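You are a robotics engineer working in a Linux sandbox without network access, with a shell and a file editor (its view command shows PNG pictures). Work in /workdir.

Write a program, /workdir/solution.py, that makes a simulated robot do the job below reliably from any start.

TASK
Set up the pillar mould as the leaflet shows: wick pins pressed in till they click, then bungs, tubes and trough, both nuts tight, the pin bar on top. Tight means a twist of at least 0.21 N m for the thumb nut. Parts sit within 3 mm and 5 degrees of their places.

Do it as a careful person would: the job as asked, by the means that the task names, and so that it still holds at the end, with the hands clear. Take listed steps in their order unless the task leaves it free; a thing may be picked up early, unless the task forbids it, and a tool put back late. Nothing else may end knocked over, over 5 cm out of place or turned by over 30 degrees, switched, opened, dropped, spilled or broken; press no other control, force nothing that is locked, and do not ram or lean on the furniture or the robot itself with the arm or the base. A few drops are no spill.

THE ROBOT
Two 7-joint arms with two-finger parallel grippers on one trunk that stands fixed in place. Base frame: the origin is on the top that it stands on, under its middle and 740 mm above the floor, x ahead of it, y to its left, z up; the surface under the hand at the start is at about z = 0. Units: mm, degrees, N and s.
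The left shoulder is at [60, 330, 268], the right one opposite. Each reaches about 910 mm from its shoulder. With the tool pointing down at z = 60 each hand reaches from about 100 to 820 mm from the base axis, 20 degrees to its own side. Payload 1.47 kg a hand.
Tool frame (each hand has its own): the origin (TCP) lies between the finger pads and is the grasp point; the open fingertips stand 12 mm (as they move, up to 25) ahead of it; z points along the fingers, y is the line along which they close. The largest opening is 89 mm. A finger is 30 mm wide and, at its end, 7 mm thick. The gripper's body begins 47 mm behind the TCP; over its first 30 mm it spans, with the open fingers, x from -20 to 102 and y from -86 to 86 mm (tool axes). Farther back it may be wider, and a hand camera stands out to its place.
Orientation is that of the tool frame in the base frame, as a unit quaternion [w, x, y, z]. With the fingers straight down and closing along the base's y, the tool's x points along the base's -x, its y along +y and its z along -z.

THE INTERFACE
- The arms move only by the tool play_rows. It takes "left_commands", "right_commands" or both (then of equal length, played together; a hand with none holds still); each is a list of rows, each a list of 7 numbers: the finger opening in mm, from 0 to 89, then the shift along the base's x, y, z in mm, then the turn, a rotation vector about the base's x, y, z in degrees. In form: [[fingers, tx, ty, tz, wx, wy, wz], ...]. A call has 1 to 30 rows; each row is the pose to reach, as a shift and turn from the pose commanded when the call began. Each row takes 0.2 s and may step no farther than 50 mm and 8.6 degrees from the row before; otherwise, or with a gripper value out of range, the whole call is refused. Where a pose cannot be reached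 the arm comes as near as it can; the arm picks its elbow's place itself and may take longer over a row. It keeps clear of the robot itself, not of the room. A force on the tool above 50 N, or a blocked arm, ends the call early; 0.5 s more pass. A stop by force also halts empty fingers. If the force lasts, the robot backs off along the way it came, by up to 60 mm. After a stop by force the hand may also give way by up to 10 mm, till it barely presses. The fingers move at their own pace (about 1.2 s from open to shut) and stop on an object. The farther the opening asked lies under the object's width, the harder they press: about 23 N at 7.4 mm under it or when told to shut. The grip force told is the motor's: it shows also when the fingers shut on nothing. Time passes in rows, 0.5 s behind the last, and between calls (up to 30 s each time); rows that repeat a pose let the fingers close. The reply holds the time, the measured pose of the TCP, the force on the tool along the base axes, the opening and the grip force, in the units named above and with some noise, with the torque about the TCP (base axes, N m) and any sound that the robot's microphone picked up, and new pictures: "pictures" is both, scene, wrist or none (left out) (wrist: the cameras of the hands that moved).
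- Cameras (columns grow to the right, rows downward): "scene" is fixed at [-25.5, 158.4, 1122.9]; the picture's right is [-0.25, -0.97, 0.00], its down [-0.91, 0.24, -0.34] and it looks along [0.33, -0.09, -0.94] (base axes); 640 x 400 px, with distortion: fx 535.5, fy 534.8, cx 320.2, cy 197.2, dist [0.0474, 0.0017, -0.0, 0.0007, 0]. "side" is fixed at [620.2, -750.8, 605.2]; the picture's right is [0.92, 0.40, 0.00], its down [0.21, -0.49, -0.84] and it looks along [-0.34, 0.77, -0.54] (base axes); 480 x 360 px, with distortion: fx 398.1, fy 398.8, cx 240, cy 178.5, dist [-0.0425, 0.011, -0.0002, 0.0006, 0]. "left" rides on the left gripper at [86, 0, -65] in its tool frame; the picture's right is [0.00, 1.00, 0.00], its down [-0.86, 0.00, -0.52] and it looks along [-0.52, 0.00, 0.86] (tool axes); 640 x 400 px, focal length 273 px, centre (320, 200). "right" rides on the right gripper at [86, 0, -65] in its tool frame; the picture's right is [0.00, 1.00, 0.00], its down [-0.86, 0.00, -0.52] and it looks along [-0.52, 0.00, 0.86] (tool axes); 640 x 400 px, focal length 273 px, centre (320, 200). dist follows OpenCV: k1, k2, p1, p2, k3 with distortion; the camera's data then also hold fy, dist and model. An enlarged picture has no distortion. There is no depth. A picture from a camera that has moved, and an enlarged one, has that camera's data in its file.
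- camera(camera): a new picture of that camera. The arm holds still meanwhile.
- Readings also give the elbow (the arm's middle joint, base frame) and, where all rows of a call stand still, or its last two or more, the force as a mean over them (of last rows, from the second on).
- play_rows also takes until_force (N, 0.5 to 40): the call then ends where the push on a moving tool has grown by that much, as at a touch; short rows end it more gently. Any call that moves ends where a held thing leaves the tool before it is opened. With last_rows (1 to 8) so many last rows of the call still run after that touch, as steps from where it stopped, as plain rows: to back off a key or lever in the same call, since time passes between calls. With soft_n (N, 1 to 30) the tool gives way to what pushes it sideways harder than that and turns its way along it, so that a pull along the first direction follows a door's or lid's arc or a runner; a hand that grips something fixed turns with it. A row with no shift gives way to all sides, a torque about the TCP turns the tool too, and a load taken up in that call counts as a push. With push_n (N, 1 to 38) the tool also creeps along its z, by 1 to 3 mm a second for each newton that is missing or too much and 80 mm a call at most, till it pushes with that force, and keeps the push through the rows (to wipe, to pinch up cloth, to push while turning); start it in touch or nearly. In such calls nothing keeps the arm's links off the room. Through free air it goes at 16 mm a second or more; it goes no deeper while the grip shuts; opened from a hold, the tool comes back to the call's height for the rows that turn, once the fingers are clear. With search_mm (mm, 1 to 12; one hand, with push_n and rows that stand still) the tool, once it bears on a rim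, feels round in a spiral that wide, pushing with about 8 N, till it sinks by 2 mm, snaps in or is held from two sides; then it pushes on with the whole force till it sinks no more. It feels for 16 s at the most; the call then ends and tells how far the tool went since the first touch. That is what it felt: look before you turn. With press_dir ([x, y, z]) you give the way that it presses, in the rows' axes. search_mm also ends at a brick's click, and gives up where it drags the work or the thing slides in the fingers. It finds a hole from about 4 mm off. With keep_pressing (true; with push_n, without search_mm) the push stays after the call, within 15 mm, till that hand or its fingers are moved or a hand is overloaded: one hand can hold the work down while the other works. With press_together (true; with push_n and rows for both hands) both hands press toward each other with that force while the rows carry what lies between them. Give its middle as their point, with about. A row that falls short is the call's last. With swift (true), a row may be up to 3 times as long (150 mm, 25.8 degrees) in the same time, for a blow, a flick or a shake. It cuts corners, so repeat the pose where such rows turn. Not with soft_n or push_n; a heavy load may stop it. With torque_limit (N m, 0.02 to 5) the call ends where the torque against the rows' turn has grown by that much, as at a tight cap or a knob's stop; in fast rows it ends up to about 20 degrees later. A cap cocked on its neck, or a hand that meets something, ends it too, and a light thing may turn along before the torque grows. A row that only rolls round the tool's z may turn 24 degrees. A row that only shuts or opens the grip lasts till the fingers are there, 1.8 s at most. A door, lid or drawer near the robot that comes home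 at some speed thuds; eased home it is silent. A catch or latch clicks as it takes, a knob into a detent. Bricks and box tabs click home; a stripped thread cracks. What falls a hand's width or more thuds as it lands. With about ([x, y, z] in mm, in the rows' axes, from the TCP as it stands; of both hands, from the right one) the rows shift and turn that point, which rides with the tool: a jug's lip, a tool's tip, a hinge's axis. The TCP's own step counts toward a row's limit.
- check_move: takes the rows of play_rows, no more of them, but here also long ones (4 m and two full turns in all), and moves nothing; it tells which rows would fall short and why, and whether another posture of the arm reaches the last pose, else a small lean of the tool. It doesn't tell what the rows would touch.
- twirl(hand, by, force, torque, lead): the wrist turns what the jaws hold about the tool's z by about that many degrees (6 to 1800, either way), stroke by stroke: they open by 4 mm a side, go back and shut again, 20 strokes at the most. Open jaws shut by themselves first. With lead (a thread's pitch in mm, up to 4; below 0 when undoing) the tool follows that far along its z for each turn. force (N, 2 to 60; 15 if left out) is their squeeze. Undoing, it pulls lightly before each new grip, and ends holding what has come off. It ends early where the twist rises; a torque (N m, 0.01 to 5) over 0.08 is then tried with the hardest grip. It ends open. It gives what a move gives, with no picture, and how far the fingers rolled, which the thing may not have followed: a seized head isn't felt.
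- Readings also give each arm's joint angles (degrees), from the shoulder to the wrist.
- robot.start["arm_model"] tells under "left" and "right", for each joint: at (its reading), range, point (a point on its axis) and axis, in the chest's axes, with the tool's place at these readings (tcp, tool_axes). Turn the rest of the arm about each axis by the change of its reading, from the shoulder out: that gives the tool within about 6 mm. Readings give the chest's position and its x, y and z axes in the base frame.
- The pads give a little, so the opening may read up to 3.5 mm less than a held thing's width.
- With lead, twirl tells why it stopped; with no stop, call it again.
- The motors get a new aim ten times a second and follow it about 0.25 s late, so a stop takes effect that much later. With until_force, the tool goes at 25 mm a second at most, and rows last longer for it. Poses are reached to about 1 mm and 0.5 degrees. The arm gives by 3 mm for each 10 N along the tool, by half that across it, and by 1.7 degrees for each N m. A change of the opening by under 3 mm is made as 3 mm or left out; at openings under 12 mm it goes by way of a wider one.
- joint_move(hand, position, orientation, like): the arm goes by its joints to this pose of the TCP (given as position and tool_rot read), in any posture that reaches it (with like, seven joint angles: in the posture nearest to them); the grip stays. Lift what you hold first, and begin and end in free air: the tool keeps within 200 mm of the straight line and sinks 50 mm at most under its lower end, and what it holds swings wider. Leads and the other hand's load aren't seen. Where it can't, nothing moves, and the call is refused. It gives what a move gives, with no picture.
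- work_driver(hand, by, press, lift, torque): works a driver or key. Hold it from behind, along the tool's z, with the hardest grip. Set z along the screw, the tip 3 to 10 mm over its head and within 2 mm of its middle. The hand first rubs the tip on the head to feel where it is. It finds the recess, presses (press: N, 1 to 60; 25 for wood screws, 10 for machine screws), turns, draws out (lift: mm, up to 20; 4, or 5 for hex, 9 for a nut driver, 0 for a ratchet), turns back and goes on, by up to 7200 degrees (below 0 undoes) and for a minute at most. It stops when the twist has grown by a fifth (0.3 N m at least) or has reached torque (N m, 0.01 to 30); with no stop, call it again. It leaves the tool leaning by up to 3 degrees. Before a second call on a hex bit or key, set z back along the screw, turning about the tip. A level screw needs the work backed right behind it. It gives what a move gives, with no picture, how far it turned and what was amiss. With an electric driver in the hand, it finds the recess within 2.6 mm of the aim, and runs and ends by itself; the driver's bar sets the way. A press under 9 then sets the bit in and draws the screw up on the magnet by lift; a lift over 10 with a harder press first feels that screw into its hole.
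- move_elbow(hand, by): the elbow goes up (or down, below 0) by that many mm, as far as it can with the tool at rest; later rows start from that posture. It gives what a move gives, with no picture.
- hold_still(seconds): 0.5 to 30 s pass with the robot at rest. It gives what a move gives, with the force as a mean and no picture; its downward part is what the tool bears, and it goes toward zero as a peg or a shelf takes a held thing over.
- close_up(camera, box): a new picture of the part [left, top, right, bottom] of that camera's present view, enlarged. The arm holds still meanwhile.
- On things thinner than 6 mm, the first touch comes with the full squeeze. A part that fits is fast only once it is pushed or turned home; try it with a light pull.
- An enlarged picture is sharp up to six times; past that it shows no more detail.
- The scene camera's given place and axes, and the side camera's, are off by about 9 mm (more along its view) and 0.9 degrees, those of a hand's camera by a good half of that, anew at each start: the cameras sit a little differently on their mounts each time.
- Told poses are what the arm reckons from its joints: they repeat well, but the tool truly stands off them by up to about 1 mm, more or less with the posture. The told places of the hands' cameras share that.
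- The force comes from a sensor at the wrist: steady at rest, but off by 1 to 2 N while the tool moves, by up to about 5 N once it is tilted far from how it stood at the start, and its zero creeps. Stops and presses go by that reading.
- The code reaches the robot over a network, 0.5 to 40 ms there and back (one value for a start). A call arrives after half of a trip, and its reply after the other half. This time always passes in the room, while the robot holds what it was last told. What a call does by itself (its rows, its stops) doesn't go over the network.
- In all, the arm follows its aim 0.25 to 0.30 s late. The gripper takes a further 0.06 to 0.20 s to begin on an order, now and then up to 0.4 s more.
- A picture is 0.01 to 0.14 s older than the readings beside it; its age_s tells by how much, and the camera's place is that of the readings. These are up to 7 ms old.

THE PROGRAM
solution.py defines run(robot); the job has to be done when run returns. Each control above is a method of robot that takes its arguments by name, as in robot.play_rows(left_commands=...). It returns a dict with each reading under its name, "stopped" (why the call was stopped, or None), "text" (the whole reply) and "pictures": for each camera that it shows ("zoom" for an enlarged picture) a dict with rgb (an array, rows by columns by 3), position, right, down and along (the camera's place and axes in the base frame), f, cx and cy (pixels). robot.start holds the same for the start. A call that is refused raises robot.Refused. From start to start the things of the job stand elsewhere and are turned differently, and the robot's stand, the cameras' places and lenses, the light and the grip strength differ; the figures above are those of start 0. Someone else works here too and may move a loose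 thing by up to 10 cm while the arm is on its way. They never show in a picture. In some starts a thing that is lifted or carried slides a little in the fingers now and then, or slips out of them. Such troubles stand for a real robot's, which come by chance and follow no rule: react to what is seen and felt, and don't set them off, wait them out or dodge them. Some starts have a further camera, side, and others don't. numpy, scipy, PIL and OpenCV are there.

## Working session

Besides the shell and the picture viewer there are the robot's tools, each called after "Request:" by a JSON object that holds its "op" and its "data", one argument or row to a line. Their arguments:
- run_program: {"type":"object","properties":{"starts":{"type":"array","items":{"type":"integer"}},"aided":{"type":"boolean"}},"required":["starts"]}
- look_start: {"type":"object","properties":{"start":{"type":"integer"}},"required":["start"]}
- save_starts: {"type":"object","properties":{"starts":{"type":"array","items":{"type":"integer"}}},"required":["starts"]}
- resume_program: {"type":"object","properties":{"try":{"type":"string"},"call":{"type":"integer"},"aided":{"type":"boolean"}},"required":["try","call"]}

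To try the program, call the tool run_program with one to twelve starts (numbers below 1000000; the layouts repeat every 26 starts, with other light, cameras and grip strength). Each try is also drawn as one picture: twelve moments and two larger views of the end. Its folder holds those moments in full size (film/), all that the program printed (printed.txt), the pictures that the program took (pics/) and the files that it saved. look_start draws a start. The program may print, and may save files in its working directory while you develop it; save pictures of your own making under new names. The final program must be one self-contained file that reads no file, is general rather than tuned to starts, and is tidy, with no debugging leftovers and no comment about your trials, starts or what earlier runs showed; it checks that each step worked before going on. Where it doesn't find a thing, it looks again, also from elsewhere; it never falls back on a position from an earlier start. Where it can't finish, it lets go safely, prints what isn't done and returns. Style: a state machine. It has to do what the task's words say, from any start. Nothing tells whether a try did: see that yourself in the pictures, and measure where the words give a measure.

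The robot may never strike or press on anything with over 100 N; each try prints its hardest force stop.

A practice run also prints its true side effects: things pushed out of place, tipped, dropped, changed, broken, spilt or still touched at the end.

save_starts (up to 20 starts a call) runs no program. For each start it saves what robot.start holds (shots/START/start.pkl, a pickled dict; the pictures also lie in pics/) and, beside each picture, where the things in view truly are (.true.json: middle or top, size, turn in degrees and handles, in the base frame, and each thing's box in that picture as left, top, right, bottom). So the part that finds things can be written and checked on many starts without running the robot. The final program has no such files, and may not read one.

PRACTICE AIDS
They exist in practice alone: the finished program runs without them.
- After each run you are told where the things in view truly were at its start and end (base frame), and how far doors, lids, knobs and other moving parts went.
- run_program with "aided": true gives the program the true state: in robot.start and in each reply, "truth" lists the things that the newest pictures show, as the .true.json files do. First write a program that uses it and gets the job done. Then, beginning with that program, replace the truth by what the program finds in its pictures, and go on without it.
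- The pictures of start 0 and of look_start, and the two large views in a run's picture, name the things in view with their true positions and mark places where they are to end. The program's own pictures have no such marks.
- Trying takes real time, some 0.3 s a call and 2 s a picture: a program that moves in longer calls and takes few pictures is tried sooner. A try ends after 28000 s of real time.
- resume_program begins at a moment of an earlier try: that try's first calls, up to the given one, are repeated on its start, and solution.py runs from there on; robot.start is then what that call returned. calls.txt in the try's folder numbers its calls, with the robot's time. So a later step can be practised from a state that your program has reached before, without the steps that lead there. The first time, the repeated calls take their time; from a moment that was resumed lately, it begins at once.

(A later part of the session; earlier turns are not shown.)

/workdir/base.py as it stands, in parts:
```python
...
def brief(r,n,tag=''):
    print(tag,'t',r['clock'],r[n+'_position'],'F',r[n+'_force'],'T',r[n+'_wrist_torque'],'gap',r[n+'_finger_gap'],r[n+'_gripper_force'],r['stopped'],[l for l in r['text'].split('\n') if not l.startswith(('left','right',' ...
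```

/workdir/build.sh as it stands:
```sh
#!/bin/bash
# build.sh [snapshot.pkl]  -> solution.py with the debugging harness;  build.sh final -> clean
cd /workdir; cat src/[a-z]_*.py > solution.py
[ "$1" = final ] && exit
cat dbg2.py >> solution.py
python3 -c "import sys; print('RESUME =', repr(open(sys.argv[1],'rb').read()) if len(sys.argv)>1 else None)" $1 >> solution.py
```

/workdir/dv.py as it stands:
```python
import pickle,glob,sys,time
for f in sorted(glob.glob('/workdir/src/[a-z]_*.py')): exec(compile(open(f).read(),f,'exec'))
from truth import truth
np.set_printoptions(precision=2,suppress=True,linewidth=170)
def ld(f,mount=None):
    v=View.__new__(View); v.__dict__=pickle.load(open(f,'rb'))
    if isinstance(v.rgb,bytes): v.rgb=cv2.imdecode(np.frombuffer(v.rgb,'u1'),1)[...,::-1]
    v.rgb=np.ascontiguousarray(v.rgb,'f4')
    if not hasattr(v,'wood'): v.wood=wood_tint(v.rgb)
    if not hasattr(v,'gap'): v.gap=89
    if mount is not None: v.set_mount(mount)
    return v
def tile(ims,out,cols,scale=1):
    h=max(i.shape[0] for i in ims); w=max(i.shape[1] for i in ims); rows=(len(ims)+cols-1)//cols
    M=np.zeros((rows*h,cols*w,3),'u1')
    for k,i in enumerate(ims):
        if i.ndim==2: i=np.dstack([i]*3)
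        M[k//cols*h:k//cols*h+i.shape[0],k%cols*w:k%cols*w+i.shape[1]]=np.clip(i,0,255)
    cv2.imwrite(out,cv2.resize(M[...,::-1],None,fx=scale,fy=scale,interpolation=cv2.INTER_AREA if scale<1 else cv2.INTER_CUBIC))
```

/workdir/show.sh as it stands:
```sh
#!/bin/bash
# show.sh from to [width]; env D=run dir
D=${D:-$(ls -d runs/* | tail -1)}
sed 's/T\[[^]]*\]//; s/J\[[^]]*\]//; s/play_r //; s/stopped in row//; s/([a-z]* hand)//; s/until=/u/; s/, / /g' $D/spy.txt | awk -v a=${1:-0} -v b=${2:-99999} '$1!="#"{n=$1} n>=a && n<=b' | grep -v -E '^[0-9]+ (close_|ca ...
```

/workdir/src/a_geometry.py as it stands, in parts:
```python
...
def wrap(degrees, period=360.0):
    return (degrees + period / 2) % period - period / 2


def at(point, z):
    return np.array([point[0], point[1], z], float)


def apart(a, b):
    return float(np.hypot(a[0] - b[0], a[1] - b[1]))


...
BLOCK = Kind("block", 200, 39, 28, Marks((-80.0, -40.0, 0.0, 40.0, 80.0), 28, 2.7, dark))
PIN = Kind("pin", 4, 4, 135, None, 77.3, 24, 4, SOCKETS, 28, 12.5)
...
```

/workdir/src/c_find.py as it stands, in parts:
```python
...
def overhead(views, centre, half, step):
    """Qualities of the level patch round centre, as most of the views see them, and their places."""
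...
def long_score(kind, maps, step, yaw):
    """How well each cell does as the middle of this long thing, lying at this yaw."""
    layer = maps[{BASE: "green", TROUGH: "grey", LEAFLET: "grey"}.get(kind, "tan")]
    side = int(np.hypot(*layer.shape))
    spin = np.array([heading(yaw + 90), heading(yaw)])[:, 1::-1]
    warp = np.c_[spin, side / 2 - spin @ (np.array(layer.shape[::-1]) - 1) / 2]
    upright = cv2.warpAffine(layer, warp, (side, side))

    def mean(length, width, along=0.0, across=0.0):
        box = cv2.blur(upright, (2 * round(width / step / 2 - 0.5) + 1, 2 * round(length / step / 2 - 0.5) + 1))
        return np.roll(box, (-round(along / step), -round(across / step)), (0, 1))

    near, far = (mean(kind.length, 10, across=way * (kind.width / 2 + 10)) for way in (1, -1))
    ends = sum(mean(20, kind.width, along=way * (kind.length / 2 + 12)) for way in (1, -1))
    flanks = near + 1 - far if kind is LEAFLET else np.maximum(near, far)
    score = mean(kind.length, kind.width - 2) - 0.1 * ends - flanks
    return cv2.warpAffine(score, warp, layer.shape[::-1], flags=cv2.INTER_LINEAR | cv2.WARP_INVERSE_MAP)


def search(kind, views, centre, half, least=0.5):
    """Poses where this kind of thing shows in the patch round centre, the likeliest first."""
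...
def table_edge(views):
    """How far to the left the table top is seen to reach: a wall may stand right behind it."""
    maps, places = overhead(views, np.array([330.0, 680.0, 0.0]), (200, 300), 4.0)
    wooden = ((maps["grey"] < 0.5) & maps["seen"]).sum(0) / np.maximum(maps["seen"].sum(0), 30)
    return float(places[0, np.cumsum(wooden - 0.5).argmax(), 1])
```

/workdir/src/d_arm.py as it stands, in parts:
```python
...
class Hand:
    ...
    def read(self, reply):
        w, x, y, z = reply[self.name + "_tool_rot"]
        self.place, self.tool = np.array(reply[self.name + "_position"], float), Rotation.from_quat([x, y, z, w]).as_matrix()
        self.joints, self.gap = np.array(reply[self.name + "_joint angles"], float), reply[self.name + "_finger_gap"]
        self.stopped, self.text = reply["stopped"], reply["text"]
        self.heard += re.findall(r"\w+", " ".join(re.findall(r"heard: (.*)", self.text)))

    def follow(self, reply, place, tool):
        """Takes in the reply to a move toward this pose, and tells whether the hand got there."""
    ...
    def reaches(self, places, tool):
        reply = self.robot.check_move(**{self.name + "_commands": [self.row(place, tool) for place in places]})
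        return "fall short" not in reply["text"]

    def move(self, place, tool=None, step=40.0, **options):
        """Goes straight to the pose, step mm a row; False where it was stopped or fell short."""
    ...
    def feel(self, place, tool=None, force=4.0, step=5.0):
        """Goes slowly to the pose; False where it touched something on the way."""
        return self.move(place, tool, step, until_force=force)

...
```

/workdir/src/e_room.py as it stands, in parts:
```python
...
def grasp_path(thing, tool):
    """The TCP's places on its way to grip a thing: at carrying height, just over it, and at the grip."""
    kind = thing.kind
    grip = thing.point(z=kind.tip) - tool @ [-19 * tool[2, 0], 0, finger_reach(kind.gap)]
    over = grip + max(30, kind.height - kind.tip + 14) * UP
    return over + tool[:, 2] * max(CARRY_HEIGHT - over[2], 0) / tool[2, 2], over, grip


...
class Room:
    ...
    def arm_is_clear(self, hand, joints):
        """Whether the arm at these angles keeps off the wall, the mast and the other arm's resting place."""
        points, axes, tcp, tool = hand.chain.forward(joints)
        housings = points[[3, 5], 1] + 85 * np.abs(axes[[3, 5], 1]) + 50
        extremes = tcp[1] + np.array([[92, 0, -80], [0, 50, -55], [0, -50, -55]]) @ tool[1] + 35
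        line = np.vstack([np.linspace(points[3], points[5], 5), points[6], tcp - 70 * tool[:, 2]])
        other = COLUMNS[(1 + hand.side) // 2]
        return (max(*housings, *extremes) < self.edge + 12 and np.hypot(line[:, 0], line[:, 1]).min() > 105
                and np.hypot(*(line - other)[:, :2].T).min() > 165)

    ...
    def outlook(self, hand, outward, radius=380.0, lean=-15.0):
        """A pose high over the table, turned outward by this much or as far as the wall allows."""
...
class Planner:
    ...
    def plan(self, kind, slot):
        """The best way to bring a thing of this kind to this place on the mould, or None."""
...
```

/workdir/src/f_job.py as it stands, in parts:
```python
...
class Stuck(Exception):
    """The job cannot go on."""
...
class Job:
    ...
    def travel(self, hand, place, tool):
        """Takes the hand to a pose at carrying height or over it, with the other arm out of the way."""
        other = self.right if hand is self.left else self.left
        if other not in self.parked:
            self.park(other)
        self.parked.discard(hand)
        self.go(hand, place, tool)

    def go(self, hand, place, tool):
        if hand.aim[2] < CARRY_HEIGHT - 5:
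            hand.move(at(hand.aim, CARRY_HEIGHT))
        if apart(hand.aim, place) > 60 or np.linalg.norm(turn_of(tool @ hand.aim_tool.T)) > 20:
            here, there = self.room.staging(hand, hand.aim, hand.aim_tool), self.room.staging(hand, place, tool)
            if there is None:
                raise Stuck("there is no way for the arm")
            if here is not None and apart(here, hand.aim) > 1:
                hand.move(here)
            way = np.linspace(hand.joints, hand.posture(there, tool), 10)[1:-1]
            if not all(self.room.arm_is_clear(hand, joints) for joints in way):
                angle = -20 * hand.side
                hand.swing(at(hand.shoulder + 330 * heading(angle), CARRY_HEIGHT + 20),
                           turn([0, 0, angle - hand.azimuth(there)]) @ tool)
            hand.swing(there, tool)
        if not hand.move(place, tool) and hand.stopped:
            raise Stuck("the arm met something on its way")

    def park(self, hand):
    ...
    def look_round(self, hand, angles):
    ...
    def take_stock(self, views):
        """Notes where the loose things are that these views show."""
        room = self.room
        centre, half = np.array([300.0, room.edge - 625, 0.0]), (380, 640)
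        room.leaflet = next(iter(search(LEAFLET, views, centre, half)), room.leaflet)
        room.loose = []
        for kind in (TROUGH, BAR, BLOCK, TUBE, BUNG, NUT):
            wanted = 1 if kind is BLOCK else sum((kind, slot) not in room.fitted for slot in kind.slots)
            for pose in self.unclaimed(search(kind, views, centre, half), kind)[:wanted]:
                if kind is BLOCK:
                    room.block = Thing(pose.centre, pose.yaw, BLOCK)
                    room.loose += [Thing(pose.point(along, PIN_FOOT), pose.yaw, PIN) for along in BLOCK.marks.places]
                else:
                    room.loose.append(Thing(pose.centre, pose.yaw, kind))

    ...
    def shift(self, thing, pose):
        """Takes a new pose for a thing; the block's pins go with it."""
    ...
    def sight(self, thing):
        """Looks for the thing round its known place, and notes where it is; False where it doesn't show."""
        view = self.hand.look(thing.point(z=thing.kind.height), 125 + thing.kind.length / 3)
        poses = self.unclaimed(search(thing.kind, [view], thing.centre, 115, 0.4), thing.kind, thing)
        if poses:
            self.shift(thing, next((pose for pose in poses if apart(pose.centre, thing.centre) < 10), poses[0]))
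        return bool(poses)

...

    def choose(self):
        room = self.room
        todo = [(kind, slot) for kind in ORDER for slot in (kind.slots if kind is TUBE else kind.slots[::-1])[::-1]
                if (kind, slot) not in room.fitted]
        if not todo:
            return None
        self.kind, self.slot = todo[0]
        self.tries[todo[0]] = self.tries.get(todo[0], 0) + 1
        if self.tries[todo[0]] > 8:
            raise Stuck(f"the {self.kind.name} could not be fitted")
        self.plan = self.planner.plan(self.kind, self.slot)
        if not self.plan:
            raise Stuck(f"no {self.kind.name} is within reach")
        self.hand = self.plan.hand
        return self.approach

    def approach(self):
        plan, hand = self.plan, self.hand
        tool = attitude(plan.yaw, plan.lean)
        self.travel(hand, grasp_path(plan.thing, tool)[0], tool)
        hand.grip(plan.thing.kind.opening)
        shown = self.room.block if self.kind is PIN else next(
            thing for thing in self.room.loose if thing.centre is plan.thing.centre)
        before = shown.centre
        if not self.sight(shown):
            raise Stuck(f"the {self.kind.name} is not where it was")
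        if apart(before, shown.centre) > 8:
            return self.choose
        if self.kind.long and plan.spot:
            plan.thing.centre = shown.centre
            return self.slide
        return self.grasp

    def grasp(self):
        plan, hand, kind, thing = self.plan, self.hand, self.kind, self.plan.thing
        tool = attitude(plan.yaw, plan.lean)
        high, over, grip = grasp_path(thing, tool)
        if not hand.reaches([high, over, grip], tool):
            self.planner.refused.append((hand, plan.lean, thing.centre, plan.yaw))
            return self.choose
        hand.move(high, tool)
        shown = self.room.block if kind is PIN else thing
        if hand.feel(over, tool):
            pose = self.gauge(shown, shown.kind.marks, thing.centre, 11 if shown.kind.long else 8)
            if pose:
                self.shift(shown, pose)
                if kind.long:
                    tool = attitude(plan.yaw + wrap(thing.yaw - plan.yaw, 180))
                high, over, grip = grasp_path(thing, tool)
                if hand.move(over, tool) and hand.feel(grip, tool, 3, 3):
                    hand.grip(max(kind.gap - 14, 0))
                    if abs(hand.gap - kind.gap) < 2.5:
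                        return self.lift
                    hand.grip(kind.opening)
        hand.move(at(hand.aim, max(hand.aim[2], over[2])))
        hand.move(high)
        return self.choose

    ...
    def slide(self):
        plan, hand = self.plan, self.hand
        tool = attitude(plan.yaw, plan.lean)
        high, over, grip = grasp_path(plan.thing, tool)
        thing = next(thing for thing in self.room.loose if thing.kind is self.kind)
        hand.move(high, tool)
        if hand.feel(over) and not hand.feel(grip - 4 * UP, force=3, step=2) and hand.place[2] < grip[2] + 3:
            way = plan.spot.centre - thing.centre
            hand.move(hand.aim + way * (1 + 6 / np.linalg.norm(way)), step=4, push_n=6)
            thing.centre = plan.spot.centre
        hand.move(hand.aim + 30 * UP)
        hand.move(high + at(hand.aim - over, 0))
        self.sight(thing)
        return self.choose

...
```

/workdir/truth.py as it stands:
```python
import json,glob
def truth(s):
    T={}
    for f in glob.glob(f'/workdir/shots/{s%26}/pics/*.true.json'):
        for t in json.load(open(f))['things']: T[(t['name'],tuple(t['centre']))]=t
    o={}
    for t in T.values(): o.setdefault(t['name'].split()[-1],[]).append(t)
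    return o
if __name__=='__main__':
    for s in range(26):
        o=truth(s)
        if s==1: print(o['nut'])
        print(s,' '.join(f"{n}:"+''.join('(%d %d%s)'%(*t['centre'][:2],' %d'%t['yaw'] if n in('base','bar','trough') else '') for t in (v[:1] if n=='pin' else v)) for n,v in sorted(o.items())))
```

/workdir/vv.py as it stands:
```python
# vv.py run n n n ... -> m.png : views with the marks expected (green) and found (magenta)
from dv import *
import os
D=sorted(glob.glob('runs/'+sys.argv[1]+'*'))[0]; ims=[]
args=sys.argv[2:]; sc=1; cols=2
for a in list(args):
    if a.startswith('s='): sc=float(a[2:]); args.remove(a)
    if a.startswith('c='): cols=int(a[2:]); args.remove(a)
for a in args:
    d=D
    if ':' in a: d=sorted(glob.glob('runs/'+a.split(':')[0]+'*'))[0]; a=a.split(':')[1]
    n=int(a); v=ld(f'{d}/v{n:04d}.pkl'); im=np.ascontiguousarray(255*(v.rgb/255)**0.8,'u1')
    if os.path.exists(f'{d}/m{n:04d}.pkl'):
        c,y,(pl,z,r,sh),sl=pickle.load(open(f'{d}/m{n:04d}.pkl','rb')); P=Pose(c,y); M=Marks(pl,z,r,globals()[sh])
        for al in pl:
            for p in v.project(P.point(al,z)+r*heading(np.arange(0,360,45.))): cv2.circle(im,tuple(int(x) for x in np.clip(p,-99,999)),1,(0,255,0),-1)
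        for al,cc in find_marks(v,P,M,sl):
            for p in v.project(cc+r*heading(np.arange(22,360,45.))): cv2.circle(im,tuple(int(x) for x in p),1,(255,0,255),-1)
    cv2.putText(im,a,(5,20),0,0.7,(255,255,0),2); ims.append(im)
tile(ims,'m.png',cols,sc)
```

Request:
{"op": "run_program", "data": {
  "starts": [0,3]
}}

```text
start 0: the program ran to its end; ended at 164 s after 109 calls; force stops 0; side effects: none; picture: runs/029_start0/film.png
truly, at the start (base frame, mm): mould base middle [340.0, 82.0, 63.0], turned -94.0 degrees; bung middle [264.0, 533.0, 10.0], turned 72.0 degrees; mould tube middle [315.0, -405.0, 45.0], turned -96.0 degrees; bung middle [337.0, 425.0, 10.0], turned 102.0 degrees; mould tube middle [531.0, -176.0, 45.0], turned -14.0 degrees; bung middle [438.0, 458.0, 10.0], turned -154.0 degrees; mould tube middle [197.0, -265.0, 45.0], turned -142.0 degrees; bung middle [170.0, 273.0, 10.0], turned -113.0 degrees; mould tube middle [410.0, -234.0, 45.0], turned -179.0 degrees; bung middle [340.0, 361.0, 10.0], turned 47.0 degrees; mould tube middle [439.0, -97.0, 45.0], turned -166.0 degrees; pouring trough middle [195.0, 10.0, 8.0], turned -100.0 degrees; pin bar middle [466.0, 124.0, 8.0], turned 91.0 degrees; wick pin middle [227.0, 405.0, 74.0], turned 93.0 degrees; wick pin middle [230.0, 364.0, 74.0], turned 93.0 degrees; wick pin middle [235.0, 323.0, 74.0], turned 93.0 degrees
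truly, at the end (base frame, mm): mould base middle [340.0, 82.0, 63.0], turned -94.0 degrees; bung middle [264.0, 533.0, 10.0], turned 72.0 degrees; mould tube middle [315.0, -405.0, 45.0], turned -96.0 degrees; bung middle [337.0, 425.0, 10.0], turned 102.0 degrees; mould tube middle [531.0, -176.0, 45.0], turned -14.0 degrees; bung middle [438.0, 458.0, 10.0], turned -154.0 degrees; mould tube middle [197.0, -265.0, 45.0], turned -142.0 degrees; bung middle [170.0, 273.0, 10.0], turned -113.0 degrees; mould tube middle [410.0, -234.0, 45.0], turned -179.0 degrees; bung middle [340.0, 361.0, 10.0], turned 47.0 degrees; mould tube middle [439.0, -97.0, 45.0], turned -166.0 degrees; pouring trough middle [195.0, 10.0, 8.0], turned -100.0 degrees; pin bar middle [466.0, 124.0, 8.0], turned 91.0 degrees; wick pin middle [227.0, 405.0, 74.0], turned 94.0 degrees; wick pin middle [230.0, 364.0, 74.0], turned 94.0 degrees; wick pin middle [235.0, 323.0, 74.0], turned 94.0 degrees
Stopped: the pin is not where it was
Not done: pin at -50, pin at +0, pin at +50, pin at +100, bung at -100, bung at -50, bung at +0, bung at +50, bung at +100, tube at -100, tube at -50, tube at +0, tube at +50, tube at +100, trough at +0, nut at -160, nut at +160, bar at +0

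start 3: the program ran to its end; ended at 112 s after 79 calls; force stops 0; side effects: none; picture: runs/029_start3/film.png
truly, at the start (base frame, mm): mould base middle [330.0, 200.0, 63.0], turned -90.0 degrees; bung middle [352.0, 648.0, 10.0], turned 41.0 degrees; mould tube middle [420.0, 141.0, 45.0], turned -95.0 degrees; bung middle [137.0, 521.0, 10.0], turned -58.0 degrees; mould tube middle [463.0, 21.0, 45.0], turned -94.0 degrees; bung middle [317.0, 564.0, 10.0], turned 102.0 degrees; mould tube middle [118.0, -31.0, 45.0], turned -158.0 degrees; bung middle [434.0, 370.0, 10.0], turned 106.0 degrees; mould tube middle [442.0, -114.0, 45.0], turned 156.0 degrees; bung middle [135.0, 425.0, 10.0], turned 118.0 degrees; mould tube middle [406.0, -260.0, 45.0], turned 42.0 degrees; pouring trough middle [220.0, 198.0, 8.0], turned -85.0 degrees; pin bar middle [472.0, 196.0, 8.0], turned 92.0 degrees; wick pin middle [257.0, 615.0, 74.0], turned 90.0 degrees; wick pin middle [257.0, 575.0, 74.0], turned 90.0 degrees; wick pin middle [260.0, 533.0, 74.0], turned 90.0 degrees
truly, at the end (base frame, mm): mould base middle [330.0, 200.0, 63.0], turned -90.0 degrees; bung middle [352.0, 648.0, 10.0], turned 41.0 degrees; mould tube middle [420.0, 141.0, 45.0], turned -95.0 degrees; bung middle [137.0, 521.0, 10.0], turned -58.0 degrees; mould tube middle [463.0, 21.0, 45.0], turned -94.0 degrees; bung middle [317.0, 564.0, 10.0], turned 102.0 degrees; mould tube middle [118.0, -31.0, 45.0], turned -158.0 degrees; bung middle [434.0, 370.0, 10.0], turned 106.0 degrees; mould tube middle [442.0, -114.0, 45.0], turned 156.0 degrees; bung middle [135.0, 425.0, 10.0], turned 118.0 degrees; mould tube middle [406.0, -260.0, 45.0], turned 42.0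 degrees; pouring trough middle [220.0, 198.0, 8.0], turned -85.0 degrees; pin bar middle [472.0, 196.0, 8.0], turned 92.0 degrees; wick pin middle [258.0, 495.0, 74.0], turned 90.0 degrees; wick pin middle [260.0, 453.0, 74.0], turned 90.0 degrees; thumb nut middle [261.0, -245.0, 12.0], turned -39.0 degrees
Stopped: the pin is not where it was
Not done: pin at -100, pin at -50, pin at +0, pin at +50, pin at +100, bung at -100, bung at -50, bung at +0, bung at +50, bung at +100, tube at -100, tube at -50, tube at +0, tube at +50, tube at +100, trough at +0, nut at -160, nut at +160, bar at +0
```

```bash
cd /workdir && D=runs/029_start0 ./show.sh 86 110; D=runs/029_start3 ./show.sh 60 110 | grep '#' | tail -12; ls runs/029_start*/v*.pkl | tail -1; ls runs/029_start0/v*.pkl | tail -2
```

```text
86 l u4.0 t129.9 [333.3 -17.1 129.9] F[-0.4 0.2 -0.1]  g4.1 
87 l t130.7 [333.2 -17.0 130.2] F[0.0 -0.2 -0.5]  g4.1 
88 l u3 t132.6 [333.6 -17.8 122.2] F[0.0 0.0 -0.4]  g4.1  [' 7 : TOUCH']
89 l t133.3 [332.7 -17.0 130.6] F[-0.1 0.2 -0.4]  g4.1 
90 l t134.1 [332.3 -15.8 130.6] F[0.0 -0.1 -0.2]  g4.1 
91 l u3 t136.8 [331.6 -15.9 115.0] F[0.2 -0.4 0.5]  g4.1  [' 10 : TOUCH']
   # > feed -> press
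92 l push_=6 t138.2 [332.6 -16.8 115.2] F[-0.6 -0.3 5.3]  g4.1 
93 l push_=10 t139.6 [332.7 -16.6 115.1] F[-0.4 -0.1 10.0]  g4.1 
94 l push_=13 t140.9 [332.5 -16.7 115.0] F[-0.1 -0.1 12.7]  g4.1 
95 l push_=15 t142.3 [330.8 -13.8 112.1] F[0.1 0.1 11.3]  g4.1  ['heard: snap']
96 l t144.1 [330.8 -13.7 112.1] F[-0.1 0.0 -0.3]  g24.0 
97 l t144.9 [332.5 -15.1 133.0] F[0.0 -0.2 -0.1]  g24.0 
   # > press -> let_go
98 l t146.2 [332.2 -15.3 190.1] F[-0.3 -0.3 0.1]  g24.0 
100 l t147.4 [332.1 -15.5 274.7] F[-0.1 0.0 -0.3]  g24.0 
   # > let_go -> choose
   # PLAN pin -50.0 right (236.2 286.5 6 93.7) lean 0.0 yaw 244 236 room 14.0 spot None real 159
   # > choose -> approach
101 joint_ l t150.8 [351.6 574.2 380.0] F[0.0 0.0 0.1]  g24.0 
102 l t151.6 [351.6 574.3 380.1] F[-0.1 0.0 -0.3]  g24.0 
103 joint_ r t155.3 [178.5 84.7 274.7] F[0.1 0.0 0.3]  g88.8 
104 r t156.5 [202.1 166.0 274.7] F[0.2 0.2 -0.1]  g88.8  ['right hand out of reach approached as far as the arm can: row 3 (row 3: the arm would meet 
105 r t158.5 [202.1 165.9 274.9] F[0.1 0.2 0.2]  g24.0 
   # search block 106 NONE
107 r t159.6 [216.2 107.5 275.2] F[0.2 0.0 0.3]  g24.0 
108 joint_ r t163.2 [189.8 -687.0 379.9] F[-0.1 -0.1 0.0]  g24.0 
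109 r t164.0 [190.2 -686.8 379.9] F[-0.1 -0.1 0.1]  g24.0 
   # END real 171
   # PLAN pin -100.0 left (258.0 455.0 6 90.0) lean 0.0 yaw 240 119 room 14.0 spot None real 89
   # > choose -> approach
   # search block 70 (259.0 491.0 0 90.0)
   # > approach -> choose
   # PLAN pin -100.0 left (259.0 411.0 6 90.0) lean 0.0 yaw 240 119 room 14.0 spot None real 107
   # > choose -> approach
   # search block 73 (260.0 483.0 0 90.0)
   # > approach -> choose
   # PLAN pin -100.0 left (260.0 403.0 6 90.0) lean 0.0 yaw 240 119 room 14.0 spot None real 109
   # > choose -> approach
   # search block 76 NONE
   # END real 115
runs/029_start3/v0076.pkl
runs/029_start0/v0099.pkl
runs/029_start0/v0106.pkl
```

```bash
cd /workdir && grep -E "^104 " runs/029_start0/spy.txt | cut -c1-420; python3 vv.py 029_start3 70 76 029_start0:106 029_start0:70 s=0.8
```

```text
104 play_r r t156.5 [202.1, 166.0, 274.7] F[0.2, 0.2, -0.1] T[-0.03, 0.05, 0.0] g88.8 J[74, 8, 0, 100, 0, 73, 10] ['right hand out of reach, approached as far as the arm can: row 3 (row 3: the arm would meet the other arm; short by 20.0 mm and 0.0 degrees)']
```

View /workdir/m.png

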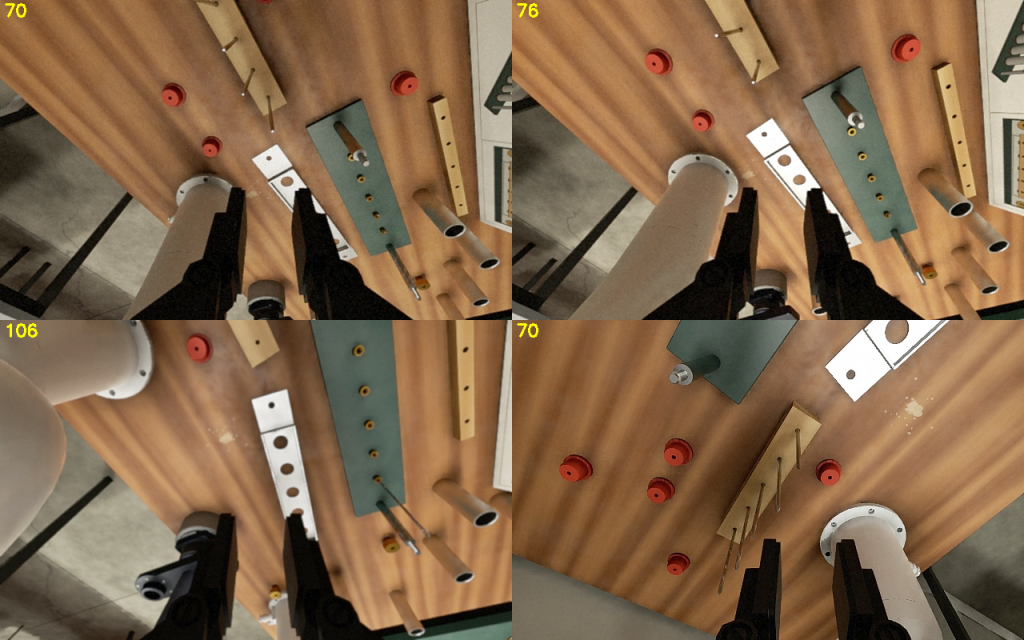

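```bash
cd /workdir && python3 - <<'E'
c=open('src/c_find.py').read()
c=c.replace('''    upright = cv2.warpAffine(layer, warp, (side, side))

    def mean(length, width, along=0.0, across=0.0):
        box = cv2.blur(upright, (2 * round(width / step / 2 - 0.5) + 1, 2 * round(length / step / 2 - 0.5) + 1))
        return np.roll(box, (-round(along / step), -round(across / step)), (0, 1))
''','''    upright = cv2.warpAffine(np.dstack([layer, maps["seen"]]).astype(np.float32), warp, (side, side))

    def mean(length, width, along=0.0, across=0.0):
        box = cv2.blur(upright, (2 * round(width / step / 2 - 0.5) + 1, 2 * round(length / step / 2 - 0.5) + 1))
        return np.roll(box[..., 0] / np.maximum(box[..., 1], 0.45), (-round(along / step), -round(across / step)), (0, 1))
''').replace("mean(kind.length, kind.width - 2) - 0.1 * ends","mean(kind.length, kind.width - 2) - 0.15 * ends")
open('src/c_find.py','w').write(c)
e=open('src/e_room.py').read()
e=e.replace(".T).min() > 165)",".T).min() > 245)")
open('src/e_room.py','w').write(e)
f=open('src/f_job.py').read()
f=f.replace('''        self.go(hand, place, tool)

    def go''','''        return self.go(hand, place, tool)

    def go''')
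f=f.replace('''        if not hand.move(place, tool) and hand.stopped:
            raise Stuck("the arm met something on its way")
''','''        arrived = hand.move(place, tool)
        if hand.stopped:
            raise Stuck("the arm met something on its way")
        return arrived
''')
f=f.replace('''        room.loose = []
''','''        room.loose = [thing for thing in room.loose if thing.kind is PIN]
''').replace('''                if kind is BLOCK:
                    room.block''','''                if kind is BLOCK and room.block:
                    self.shift(room.block, pose)
                elif kind is BLOCK:
                    room.block''')
f=f.replace('''        if poses:
            self.shift(thing, next((pose for pose in poses if apart(pose.centre, thing.centre) < 10), poses[0]))
        return bool(poses)''','''        for pose in poses:
            if apart(pose.centre, thing.centre) < 9 and abs(wrap(pose.yaw - thing.yaw, 180)) < 6:
                return True
        if poses:
            self.shift(thing, poses[0])
        return bool(poses)''')
f=f.replace('''    def choose(self):''','''    def look_again(self):
        views = []
        for hand in self.hands:
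            self.travel(hand, *self.room.outlook(hand, 70))
            views += self.look_round(hand, (70, 28, -15, -42, -75))
        self.take_stock(views)
        return self.choose

    def choose(self):''')
f=f.replace('''            raise Stuck(f"no {self.kind.name} is within reach")
''','''            if self.tries[todo[0]] > 3:
                raise Stuck(f"no {self.kind.name} is within reach")
            return self.look_again
''')
f=f.replace('''        self.travel(hand, grasp_path(plan.thing, tool)[0], tool)
''','''        if not self.travel(hand, grasp_path(plan.thing, tool)[0], tool):
            return self.refuse()
''').replace('''            raise Stuck(f"the {self.kind.name} is not where it was")
        if apart(before, shown.centre) > 8:
            return self.choose
        if self.kind.long and plan.spot:
            plan.thing.centre = shown.centre
            return self.slide
        return self.grasp
''','''            return self.look_again
        if shown.centre is not before:
            return self.choose
        return self.slide if self.kind.long and plan.spot else self.grasp

    def refuse(self):
        """Drops a plan that the arm cannot follow."""
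        self.planner.refused.append((self.hand, self.plan.lean, self.plan.thing.centre, self.plan.yaw))
        return self.choose
''').replace('''            self.planner.refused.append((hand, plan.lean, thing.centre, plan.yaw))
            return self.choose
        hand.move(high, tool)
        shown''','''            return self.refuse()
        shown''')
f=f.replace('''        hand.move(high, tool)
        if hand.feel(over) and not''','''        if hand.feel(over) and not''')
open('src/f_job.py','w').write(f)
E
cat > t9.py <<'E'
from dv import *
for r,n,c in (('029_start3',70,(258,535)),('029_start3',76,(258,535)),('029_start0',70,(234,323))):
    v=ld(f'runs/{r}/v{n:04d}.pkl'); print([(p.centre,p.yaw) for p in search(BLOCK,[v],at(c,0),115,0.4)])
V=[ld(f'runs/029_start0/v{n:04d}.pkl') for n in (14,17,20) if glob.glob(f'runs/029_start0/v{n:04d}.pkl')]
print([table_edge(V[:k+1]) for k in range(len(V))])
maps,pl=overhead(V,np.array([330.0,680,0]),(200,300),2.0); tile([maps['grey']*200+55*maps['seen'],V[1].plan(np.array([330.0,680,0]),(200,300),2.0)[0]],'m.png',2)
E
python3 t9.py
```

```text
[(array([262., 536.,   0.]), 90.0)]
[(array([262., 536.,   0.]), 90.0)]
[(array([229., 321.,   0.]), 95.0)]
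[664.0, 664.0, 668.0]
```

View /workdir/m.png

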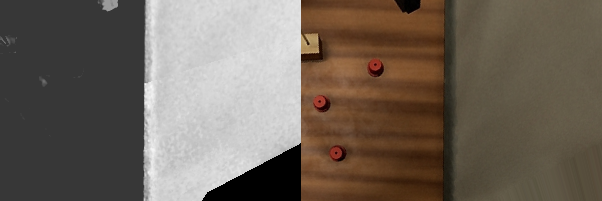

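```bash
cd /workdir && ./build.sh
```

```text
(no output)
```

Request:
{"op": "run_program", "data": {
  "starts": [0,3]
}}

```text
start 0: the program ran to its end; ended at 403 s after 254 calls; force stops 0; side effects: pm pin2 is still touched; picture: runs/030_start0/film.png
truly, at the start (base frame, mm): mould base middle [340.0, 82.0, 63.0], turned -94.0 degrees; bung middle [264.0, 533.0, 10.0], turned 72.0 degrees; mould tube middle [315.0, -405.0, 45.0], turned -96.0 degrees; bung middle [337.0, 425.0, 10.0], turned 102.0 degrees; mould tube middle [531.0, -176.0, 45.0], turned -14.0 degrees; bung middle [438.0, 458.0, 10.0], turned -154.0 degrees; mould tube middle [197.0, -265.0, 45.0], turned -142.0 degrees; bung middle [170.0, 273.0, 10.0], turned -113.0 degrees; mould tube middle [410.0, -234.0, 45.0], turned -179.0 degrees; bung middle [340.0, 361.0, 10.0], turned 47.0 degrees; mould tube middle [439.0, -97.0, 45.0], turned -166.0 degrees; pouring trough middle [195.0, 10.0, 8.0], turned -100.0 degrees; pin bar middle [466.0, 124.0, 8.0], turned 91.0 degrees; wick pin middle [227.0, 405.0, 74.0], turned 93.0 degrees; wick pin middle [230.0, 364.0, 74.0], turned 93.0 degrees; wick pin middle [235.0, 323.0, 74.0], turned 93.0 degrees
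truly, at the end (base frame, mm): mould base middle [340.0, 82.0, 63.0], turned -94.0 degrees; bung middle [264.0, 533.0, 10.0], turned 72.0 degrees; mould tube middle [315.0, -405.0, 45.0], turned -96.0 degrees; bung middle [337.0, 425.0, 10.0], turned 102.0 degrees; mould tube middle [531.0, -176.0, 45.0], turned -14.0 degrees; bung middle [438.0, 458.0, 10.0], turned -154.0 degrees; mould tube middle [197.0, -265.0, 45.0], turned -142.0 degrees; bung middle [170.0, 273.0, 10.0], turned -113.0 degrees; mould tube middle [410.0, -234.0, 45.0], turned -179.0 degrees; bung middle [340.0, 361.0, 10.0], turned 47.0 degrees; mould tube middle [439.0, -97.0, 45.0], turned -166.0 degrees; pouring trough middle [195.0, 10.0, 8.0], turned -100.0 degrees; pin bar middle [466.0, 124.0, 8.0], turned 91.0 degrees; wick pin middle [343.0, 132.0, 80.0], turned -28.0 degrees; wick pin middle [357.0, 579.0, 360.0], turned 8.0 degrees; wick pin middle [340.0, 82.0, 80.0], turned -100.0 degrees
Stopped: the pin did not click
Not done: pin at +100, bung at -100, bung at -50, bung at +0, bung at +50, bung at +100, tube at -100, tube at -50, tube at +0, tube at +50, tube at +100, trough at +0, nut at -160, nut at +160, bar at +0

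start 3: the program ran to its end; ended at 1029 s after 666 calls; force stops 0; side effects: none; picture: runs/030_start3/film.png
truly, at the start (base frame, mm): mould base middle [330.0, 200.0, 63.0], turned -90.0 degrees; bung middle [352.0, 648.0, 10.0], turned 41.0 degrees; mould tube middle [420.0, 141.0, 45.0], turned -95.0 degrees; bung middle [137.0, 521.0, 10.0], turned -58.0 degrees; mould tube middle [463.0, 21.0, 45.0], turned -94.0 degrees; bung middle [317.0, 564.0, 10.0], turned 102.0 degrees; mould tube middle [118.0, -31.0, 45.0], turned -158.0 degrees; bung middle [434.0, 370.0, 10.0], turned 106.0 degrees; mould tube middle [442.0, -114.0, 45.0], turned 156.0 degrees; bung middle [135.0, 425.0, 10.0], turned 118.0 degrees; mould tube middle [406.0, -260.0, 45.0], turned 42.0 degrees; pouring trough middle [220.0, 198.0, 8.0], turned -85.0 degrees; pin bar middle [472.0, 196.0, 8.0], turned 92.0 degrees; wick pin middle [257.0, 615.0, 74.0], turned 90.0 degrees; wick pin middle [257.0, 575.0, 74.0], turned 90.0 degrees; wick pin middle [260.0, 533.0, 74.0], turned 90.0 degrees
truly, at the end (base frame, mm): mould base middle [330.0, 200.0, 63.0], turned -90.0 degrees; bung middle [330.0, 151.0, 22.0], turned -63.0 degrees; mould tube middle [329.0, 301.0, 61.0], turned -124.0 degrees; bung middle [329.0, 301.0, 22.0], turned -58.0 degrees; mould tube middle [330.0, 251.0, 61.0], turned -125.0 degrees; bung middle [330.0, 101.0, 22.0], turned 25.0 degrees; mould tube middle [330.0, 201.0, 61.0], turned -139.0 degrees; bung middle [330.0, 201.0, 22.0], turned 42.0 degrees; mould tube middle [330.0, 151.0, 61.0], turned -174.0 degrees; bung middle [330.0, 251.0, 22.0], turned -8.0 degrees; mould tube middle [330.0, 101.0, 61.0], turned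 87.0 degrees; pouring trough middle [220.0, 198.0, 8.0], turned -85.0 degrees; pin bar middle [472.0, 196.0, 8.0], turned 92.0 degrees; wick pin middle [330.0, 300.0, 80.0], turned -28.0 degrees; wick pin middle [330.0, 250.0, 80.0], turned -28.0 degrees; wick pin middle [330.0, 200.0, 80.0], turned -26.0 degrees
Stopped: no trough is within reach
Not done: trough at +0, nut at -160, nut at +160, bar at +0
```

```bash
cd /workdir; cat > brief.sh <<'E'
#!/bin/bash
# brief.sh run : one line per plan
for D in "$@"; do echo "== $D"; python3 - $D <<'F'
import sys,re,glob
D=glob.glob('runs/'+sys.argv[1])[0]; out=[]; cur=''; n=0
for l in open(D+'/spy.txt'):
    m=re.match(r'(\d+) (\w+)',l)
    if m:
        n=m.group(1); z=re.search(r't[\d.]+ \[[^,]*, [^,]*, ([^\]]*)\]',l)
        if 'TOUCH' in l: cur+=f' T{z.group(1)}'
        if 'push_=' in l: cur+=' p' if not cur.endswith('p') else 'p'
        if 'twirl' in l: cur+=f' w{float(z.group(1)):.0f}'+('!' if 'rose to' in l else '')
        h=re.search(r'heard: ([^\']*)',l)
        if h: cur+=' '+h.group(1).upper()+'@'+n
        for k,t in (('REFUSED','REFUSED'),('out of reach','SHORT'),('fall short','chk-short'),('passed its limit','OVERLOAD'),('was blocked','BLOCKED'),('left the','LEFT')):
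            if k in l: cur+=f' {t}@{n}'
    elif '# PLAN' in l:
        out.append(cur); p=l.split(); cur=f"{n}: {p[2]} {float(p[3]):.0f} {p[4][0]} ({float(p[5][1:]):.0f} {float(p[6]):.0f})"+(f" lean{float(p[10]):.0f}" if float(p[10]) else '')+(' RELAY' if p[17]!='None' else '')
    elif '# marks' in l and 'NONE' in l: cur+=f' nomark@{l.split()[2]}'
    elif '# search' in l and 'NONE' in l: cur+=f' no-{l.split()[2]}@{l.split()[3]}'
    elif '# slid' in l and 'None' not in l:
        v=[float(x) for x in re.findall(r'-?\d+\.\d*(?:e-?\d+)?',l)]
        if max(map(abs,v[:2]))>0.6 or abs(v[-1])>0.3: cur+=' slid(%.1f,%.1f,%.1f)@%s'%(v[0],v[1],v[-1],n)
    elif '# >' in l and re.search(r'(approach|grasp|check\w*|carry|lift) -> (choose|look_again|recover|\w*lost\w*)',l): cur+=' ['+l.split('> ',1)[1].strip().replace(' ','')+']'
    elif '# NOTE' in l: cur+=' {'+l.split('NOTE')[1].strip()+'}'
    elif '# END' in l: cur+=' '+l.strip()[2:]
out.append(cur); print('\n'.join(o for o in out if o))
F
done
E
chmod +x brief.sh; ./brief.sh 030_start0 030_start3
```

```text
== 030_start0
64: pin -100 l (238 237) T115.4 pppp SNAP@91
96: pin -50 l (236 287) lean-15 T115.1 ppppp SNAP@125
130: pin 0 l (234 325) lean-15 T115.5 ppppp SNAP@159
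164: pin 50 l (232 365) lean-15 [approach->choose]
168: pin 50 l (238 296) lean-15 [approach->choose]
173: pin 50 l (237 407) T121.8 T121.4 T122.8 T120.4 ppppppp SNAP@211
216: pin 100 l (232 364) lean-15 T116.2 ppppppppppp END real 566
== 030_start3
64: pin -100 l (258 455) T115.1 pppp SNAP@91
96: pin -50 l (260 495) T122.8 T115.7 ppp SNAP@123
128: pin 0 l (260 535) T122.9 T116.2 pppp SNAP@155
160: pin 50 l (259 574) T122.6 T115.4 pppp SNAP@187
192: pin 100 l (259 614) T114.7 pppp SNAP@216
221: bung -100 l (318 566) nomark@233 nomark@238 THUD@245
248: bung -50 l (352 646) nomark@260 nomark@265
275: bung 0 l (432 368) nomark@287 nomark@292
302: bung 50 l (138 423) lean-30 RELAY SHORT@312 [grasp->choose]
314: bung 50 l (135 425) lean30 RELAY nomark@327 nomark@333 T35.9
339: bung 50 l (170 574) nomark@351 nomark@356 POP@362 SNAP, THUD@364
366: bung 100 l (138 518) lean-15 RELAY nomark@378 nomark@384 T35.1
390: bung 100 l (170 576) nomark@403 nomark@408
418: tube 100 l (420 140) T108.1
445: tube 50 l (465 22) slid(-1.0,-0.5,0.0)@461 T107.8
472: tube 0 l (118 -30) T108.1
500: tube -50 r (442 -114) T107.5
529: tube -100 r (406 -260) slid(0.7,-0.3,0.0)@545 T108.0 no-bung@561 no-bung@597 no-bung@633 END real 1428
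```

```bash
cd /workdir && D=runs/030_start3 ./show.sh 64 64 200| grep search; D=runs/030_start3 ./show.sh 307 313 210;  D=runs/030_start3 ./show.sh 357 364; D=runs/030_start0 ./show.sh 164 172 | grep '#';  D=runs/030_start0 ./show.sh 232 252; python3 vv.py 030_start3 233 238 327 461 s=0.8
```

```text
   # search leaflet 3 (529.5 227.5 0 90.0) (679.5 536.5 0 37.5) (184.5 -441.5 0 0.0) (679.5 20.5 0 177.5)
   # search trough 3 (219.0 196.0 0 95.0)
   # search bar 3 (474.0 196.0 0 92.5)
   # search block 3 (258.0 535.0 0 90.0)
   # search tube 3 (420.0 140.5 0 0.0) (442.5 -114.5 0 0.0) (465.0 22.0 0 0.0) (118.5 -30.5 0 0.0) (406.5 -260.0 0 0.0)
   # search bung 3 (351.5 646.5 0 0.0) (432.5 367.5 0 0.0) (138.5 423.0 0 0.0) (318.5 565.5 0 0.0) (138.5 517.5 0 0.0)
   # search nut 3 (262.0 -244.0 0 0.0) (365.5 -136.0 0 0.0) (233.5 119.0 0 0.0) (677.5 647.0 0 0.0) (230.5 167.0 0 0.0)
308 l u4.0 t470.9 [188.3 409.5 146.4] F[0.0 -1.5 1.3]  g42.4  ['head pan tilt: [12.4 63.5]']
309 l u4.0 t475.2 [142.2 422.1 65.7] F[0.2 -1.5 1.7]  g42.4  ['head pan tilt: [12.4 63.5]']
   # marks 310 r2.25 0:-3.4,2.2
311 l t476.0 [139.6 423.9 65.2] F[0.0 -1.5 1.6]  g42.4  ['head pan tilt: [12.4 63.5]']
312 l u3 t477.8 [139.2 424.1 50.8] F[-0.1 -1.5 1.7]  g42.4  ["left hand out of reach approached as far as the arm can: row 6 (row 6: the arm would meet the robot's body; short by 3.0 mm and 0.0 degrees)" 'head 
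313 l t478.5 [139.3 423.8 65.3] F[0.0 -1.5 1.4]  g42.4  ['head pan tilt: [12.4 63.5]']
357 l u4.0 t557.6 [330.1 249.9 185.5] F[-0.2 -0.4 0.4]  g21.2  ['head pan tilt: [12.4 63.5]']
   # marks 358 r5.3 50:0.5,-0.0 100:0.5,-0.0
   # > carry -> feed
359 l t558.4 [330.3 249.8 186.0] F[-0.1 -0.4 0.3]  g21.2  ['head pan tilt: [12.4 63.5]']
360 l u4.0 t559.2 [330.3 249.8 186.0] F[-0.1 -0.3 0.3]  g21.2  ['head pan tilt: [12.4 63.5]']
361 l t559.9 [331.1 250.2 186.0] F[-0.2 -0.4 0.2]  g21.2  ['head pan tilt: [12.4 63.5]']
362 l u2 t563.3 [330.6 250.3 157.8] F[0.0 -0.2 0.1]  g27.2  ['head pan tilt: [12.4 63.5]' 'heard: pop']
   # > feed -> let_go
363 l t564.6 [330.6 250.3 157.8] F[0.1 -0.2 0.1]  g36.8  ['head pan tilt: [12.4 63.5]']
364 l t565.5 [330.0 250.6 190.3] F[-0.2 -0.1 0.0]  g36.8  ['head pan tilt: [12.4 63.5]' 'heard: snap thud']
   # > let_go -> choose
   # PLAN pin 50.0 left (232.2 364.8 6 94.0) lean -15.0 yaw 304 116 room 14.0 spot None real 357
   # > choose -> approach
   # search block 168 (245.1 256.9 0 100.0)
   # > approach -> choose
   # PLAN pin 50.0 left (238.1 296.3 6 100.0) lean -15.0 yaw 310 116 room 14.0 spot None real 365
   # > choose -> approach
232 l u4.0 t372.9 [344.5 184.2 180.1] F[-0.1 -0.5 -0.4]  g4.1 
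   # marks 233 r5.3 50:-0.0,-0.1 100:0.1,-0.1
   # > carry -> feed
234 l t373.8 [344.7 184.3 179.9] F[-0.1 -0.1 -0.1]  g4.1 
235 l u4.0 t376.3 [344.9 184.0 130.3] F[0.0 -0.3 0.3]  g4.1 
236 l t377.1 [345.1 183.9 130.7] F[0.0 -0.4 0.2]  g4.1 
237 l u3 t379.6 [345.6 183.3 116.2] F[0.1 -0.5 0.6]  g4.1  [' 9 : TOUCH']
   # > feed -> press
238 l t380.9 [345.6 183.3 116.2] F[-0.1 -0.1 0.2]  g24.0 
239 l t381.9 [345.7 183.4 117.7] F[0.0 0.2 -0.2]  g24.0 
240 l t383.5 [345.7 183.3 117.7] F[-0.1 0.4 0.0]  g4.1 
241 l push_=6 t384.8 [347.2 181.7 116.9] F[-0.8 -0.1 5.7]  g4.1 
242 l push_=10 t386.2 [347.2 181.8 116.8] F[-1.1 0.0 10.7]  g4.1 
243 l push_=13 t387.6 [346.5 181.6 116.9] F[-0.4 -0.3 14.1]  g4.1 
244 l push_=15 t389.0 [345.3 184.3 115.7] F[0.3 -1.2 13.3]  g3.6 
245 l push_=15 t390.3 [346.3 182.7 111.9] F[-2.7 2.8 15.5]  g3.6 
246 l push_=16 t391.7 [344.3 185.2 108.5] F[0.4 -0.4 10.7]  g4.1 
247 l push_=16 t393.1 [346.7 180.8 103.4] F[-3.0 3.7 13.5]  g4.1 
248 l push_=20 t394.4 [347.0 181.4 99.2] F[-4.1 1.8 20.4]  g4.1 
249 l push_=22 t395.8 [346.5 182.8 99.3] F[-2.2 -3.1 22.2]  g4.1 
250 l push_=22 t397.2 [346.5 181.6 99.0] F[-2.4 1.9 21.6]  g4.1 
251 l push_=25 t398.6 [346.4 181.9 98.9] F[-2.5 0.6 25.1]  g4.1 
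252 l t400.1 [340.9 184.9 262.0] F[0.0 0.2 -0.3]  g4.1 
```

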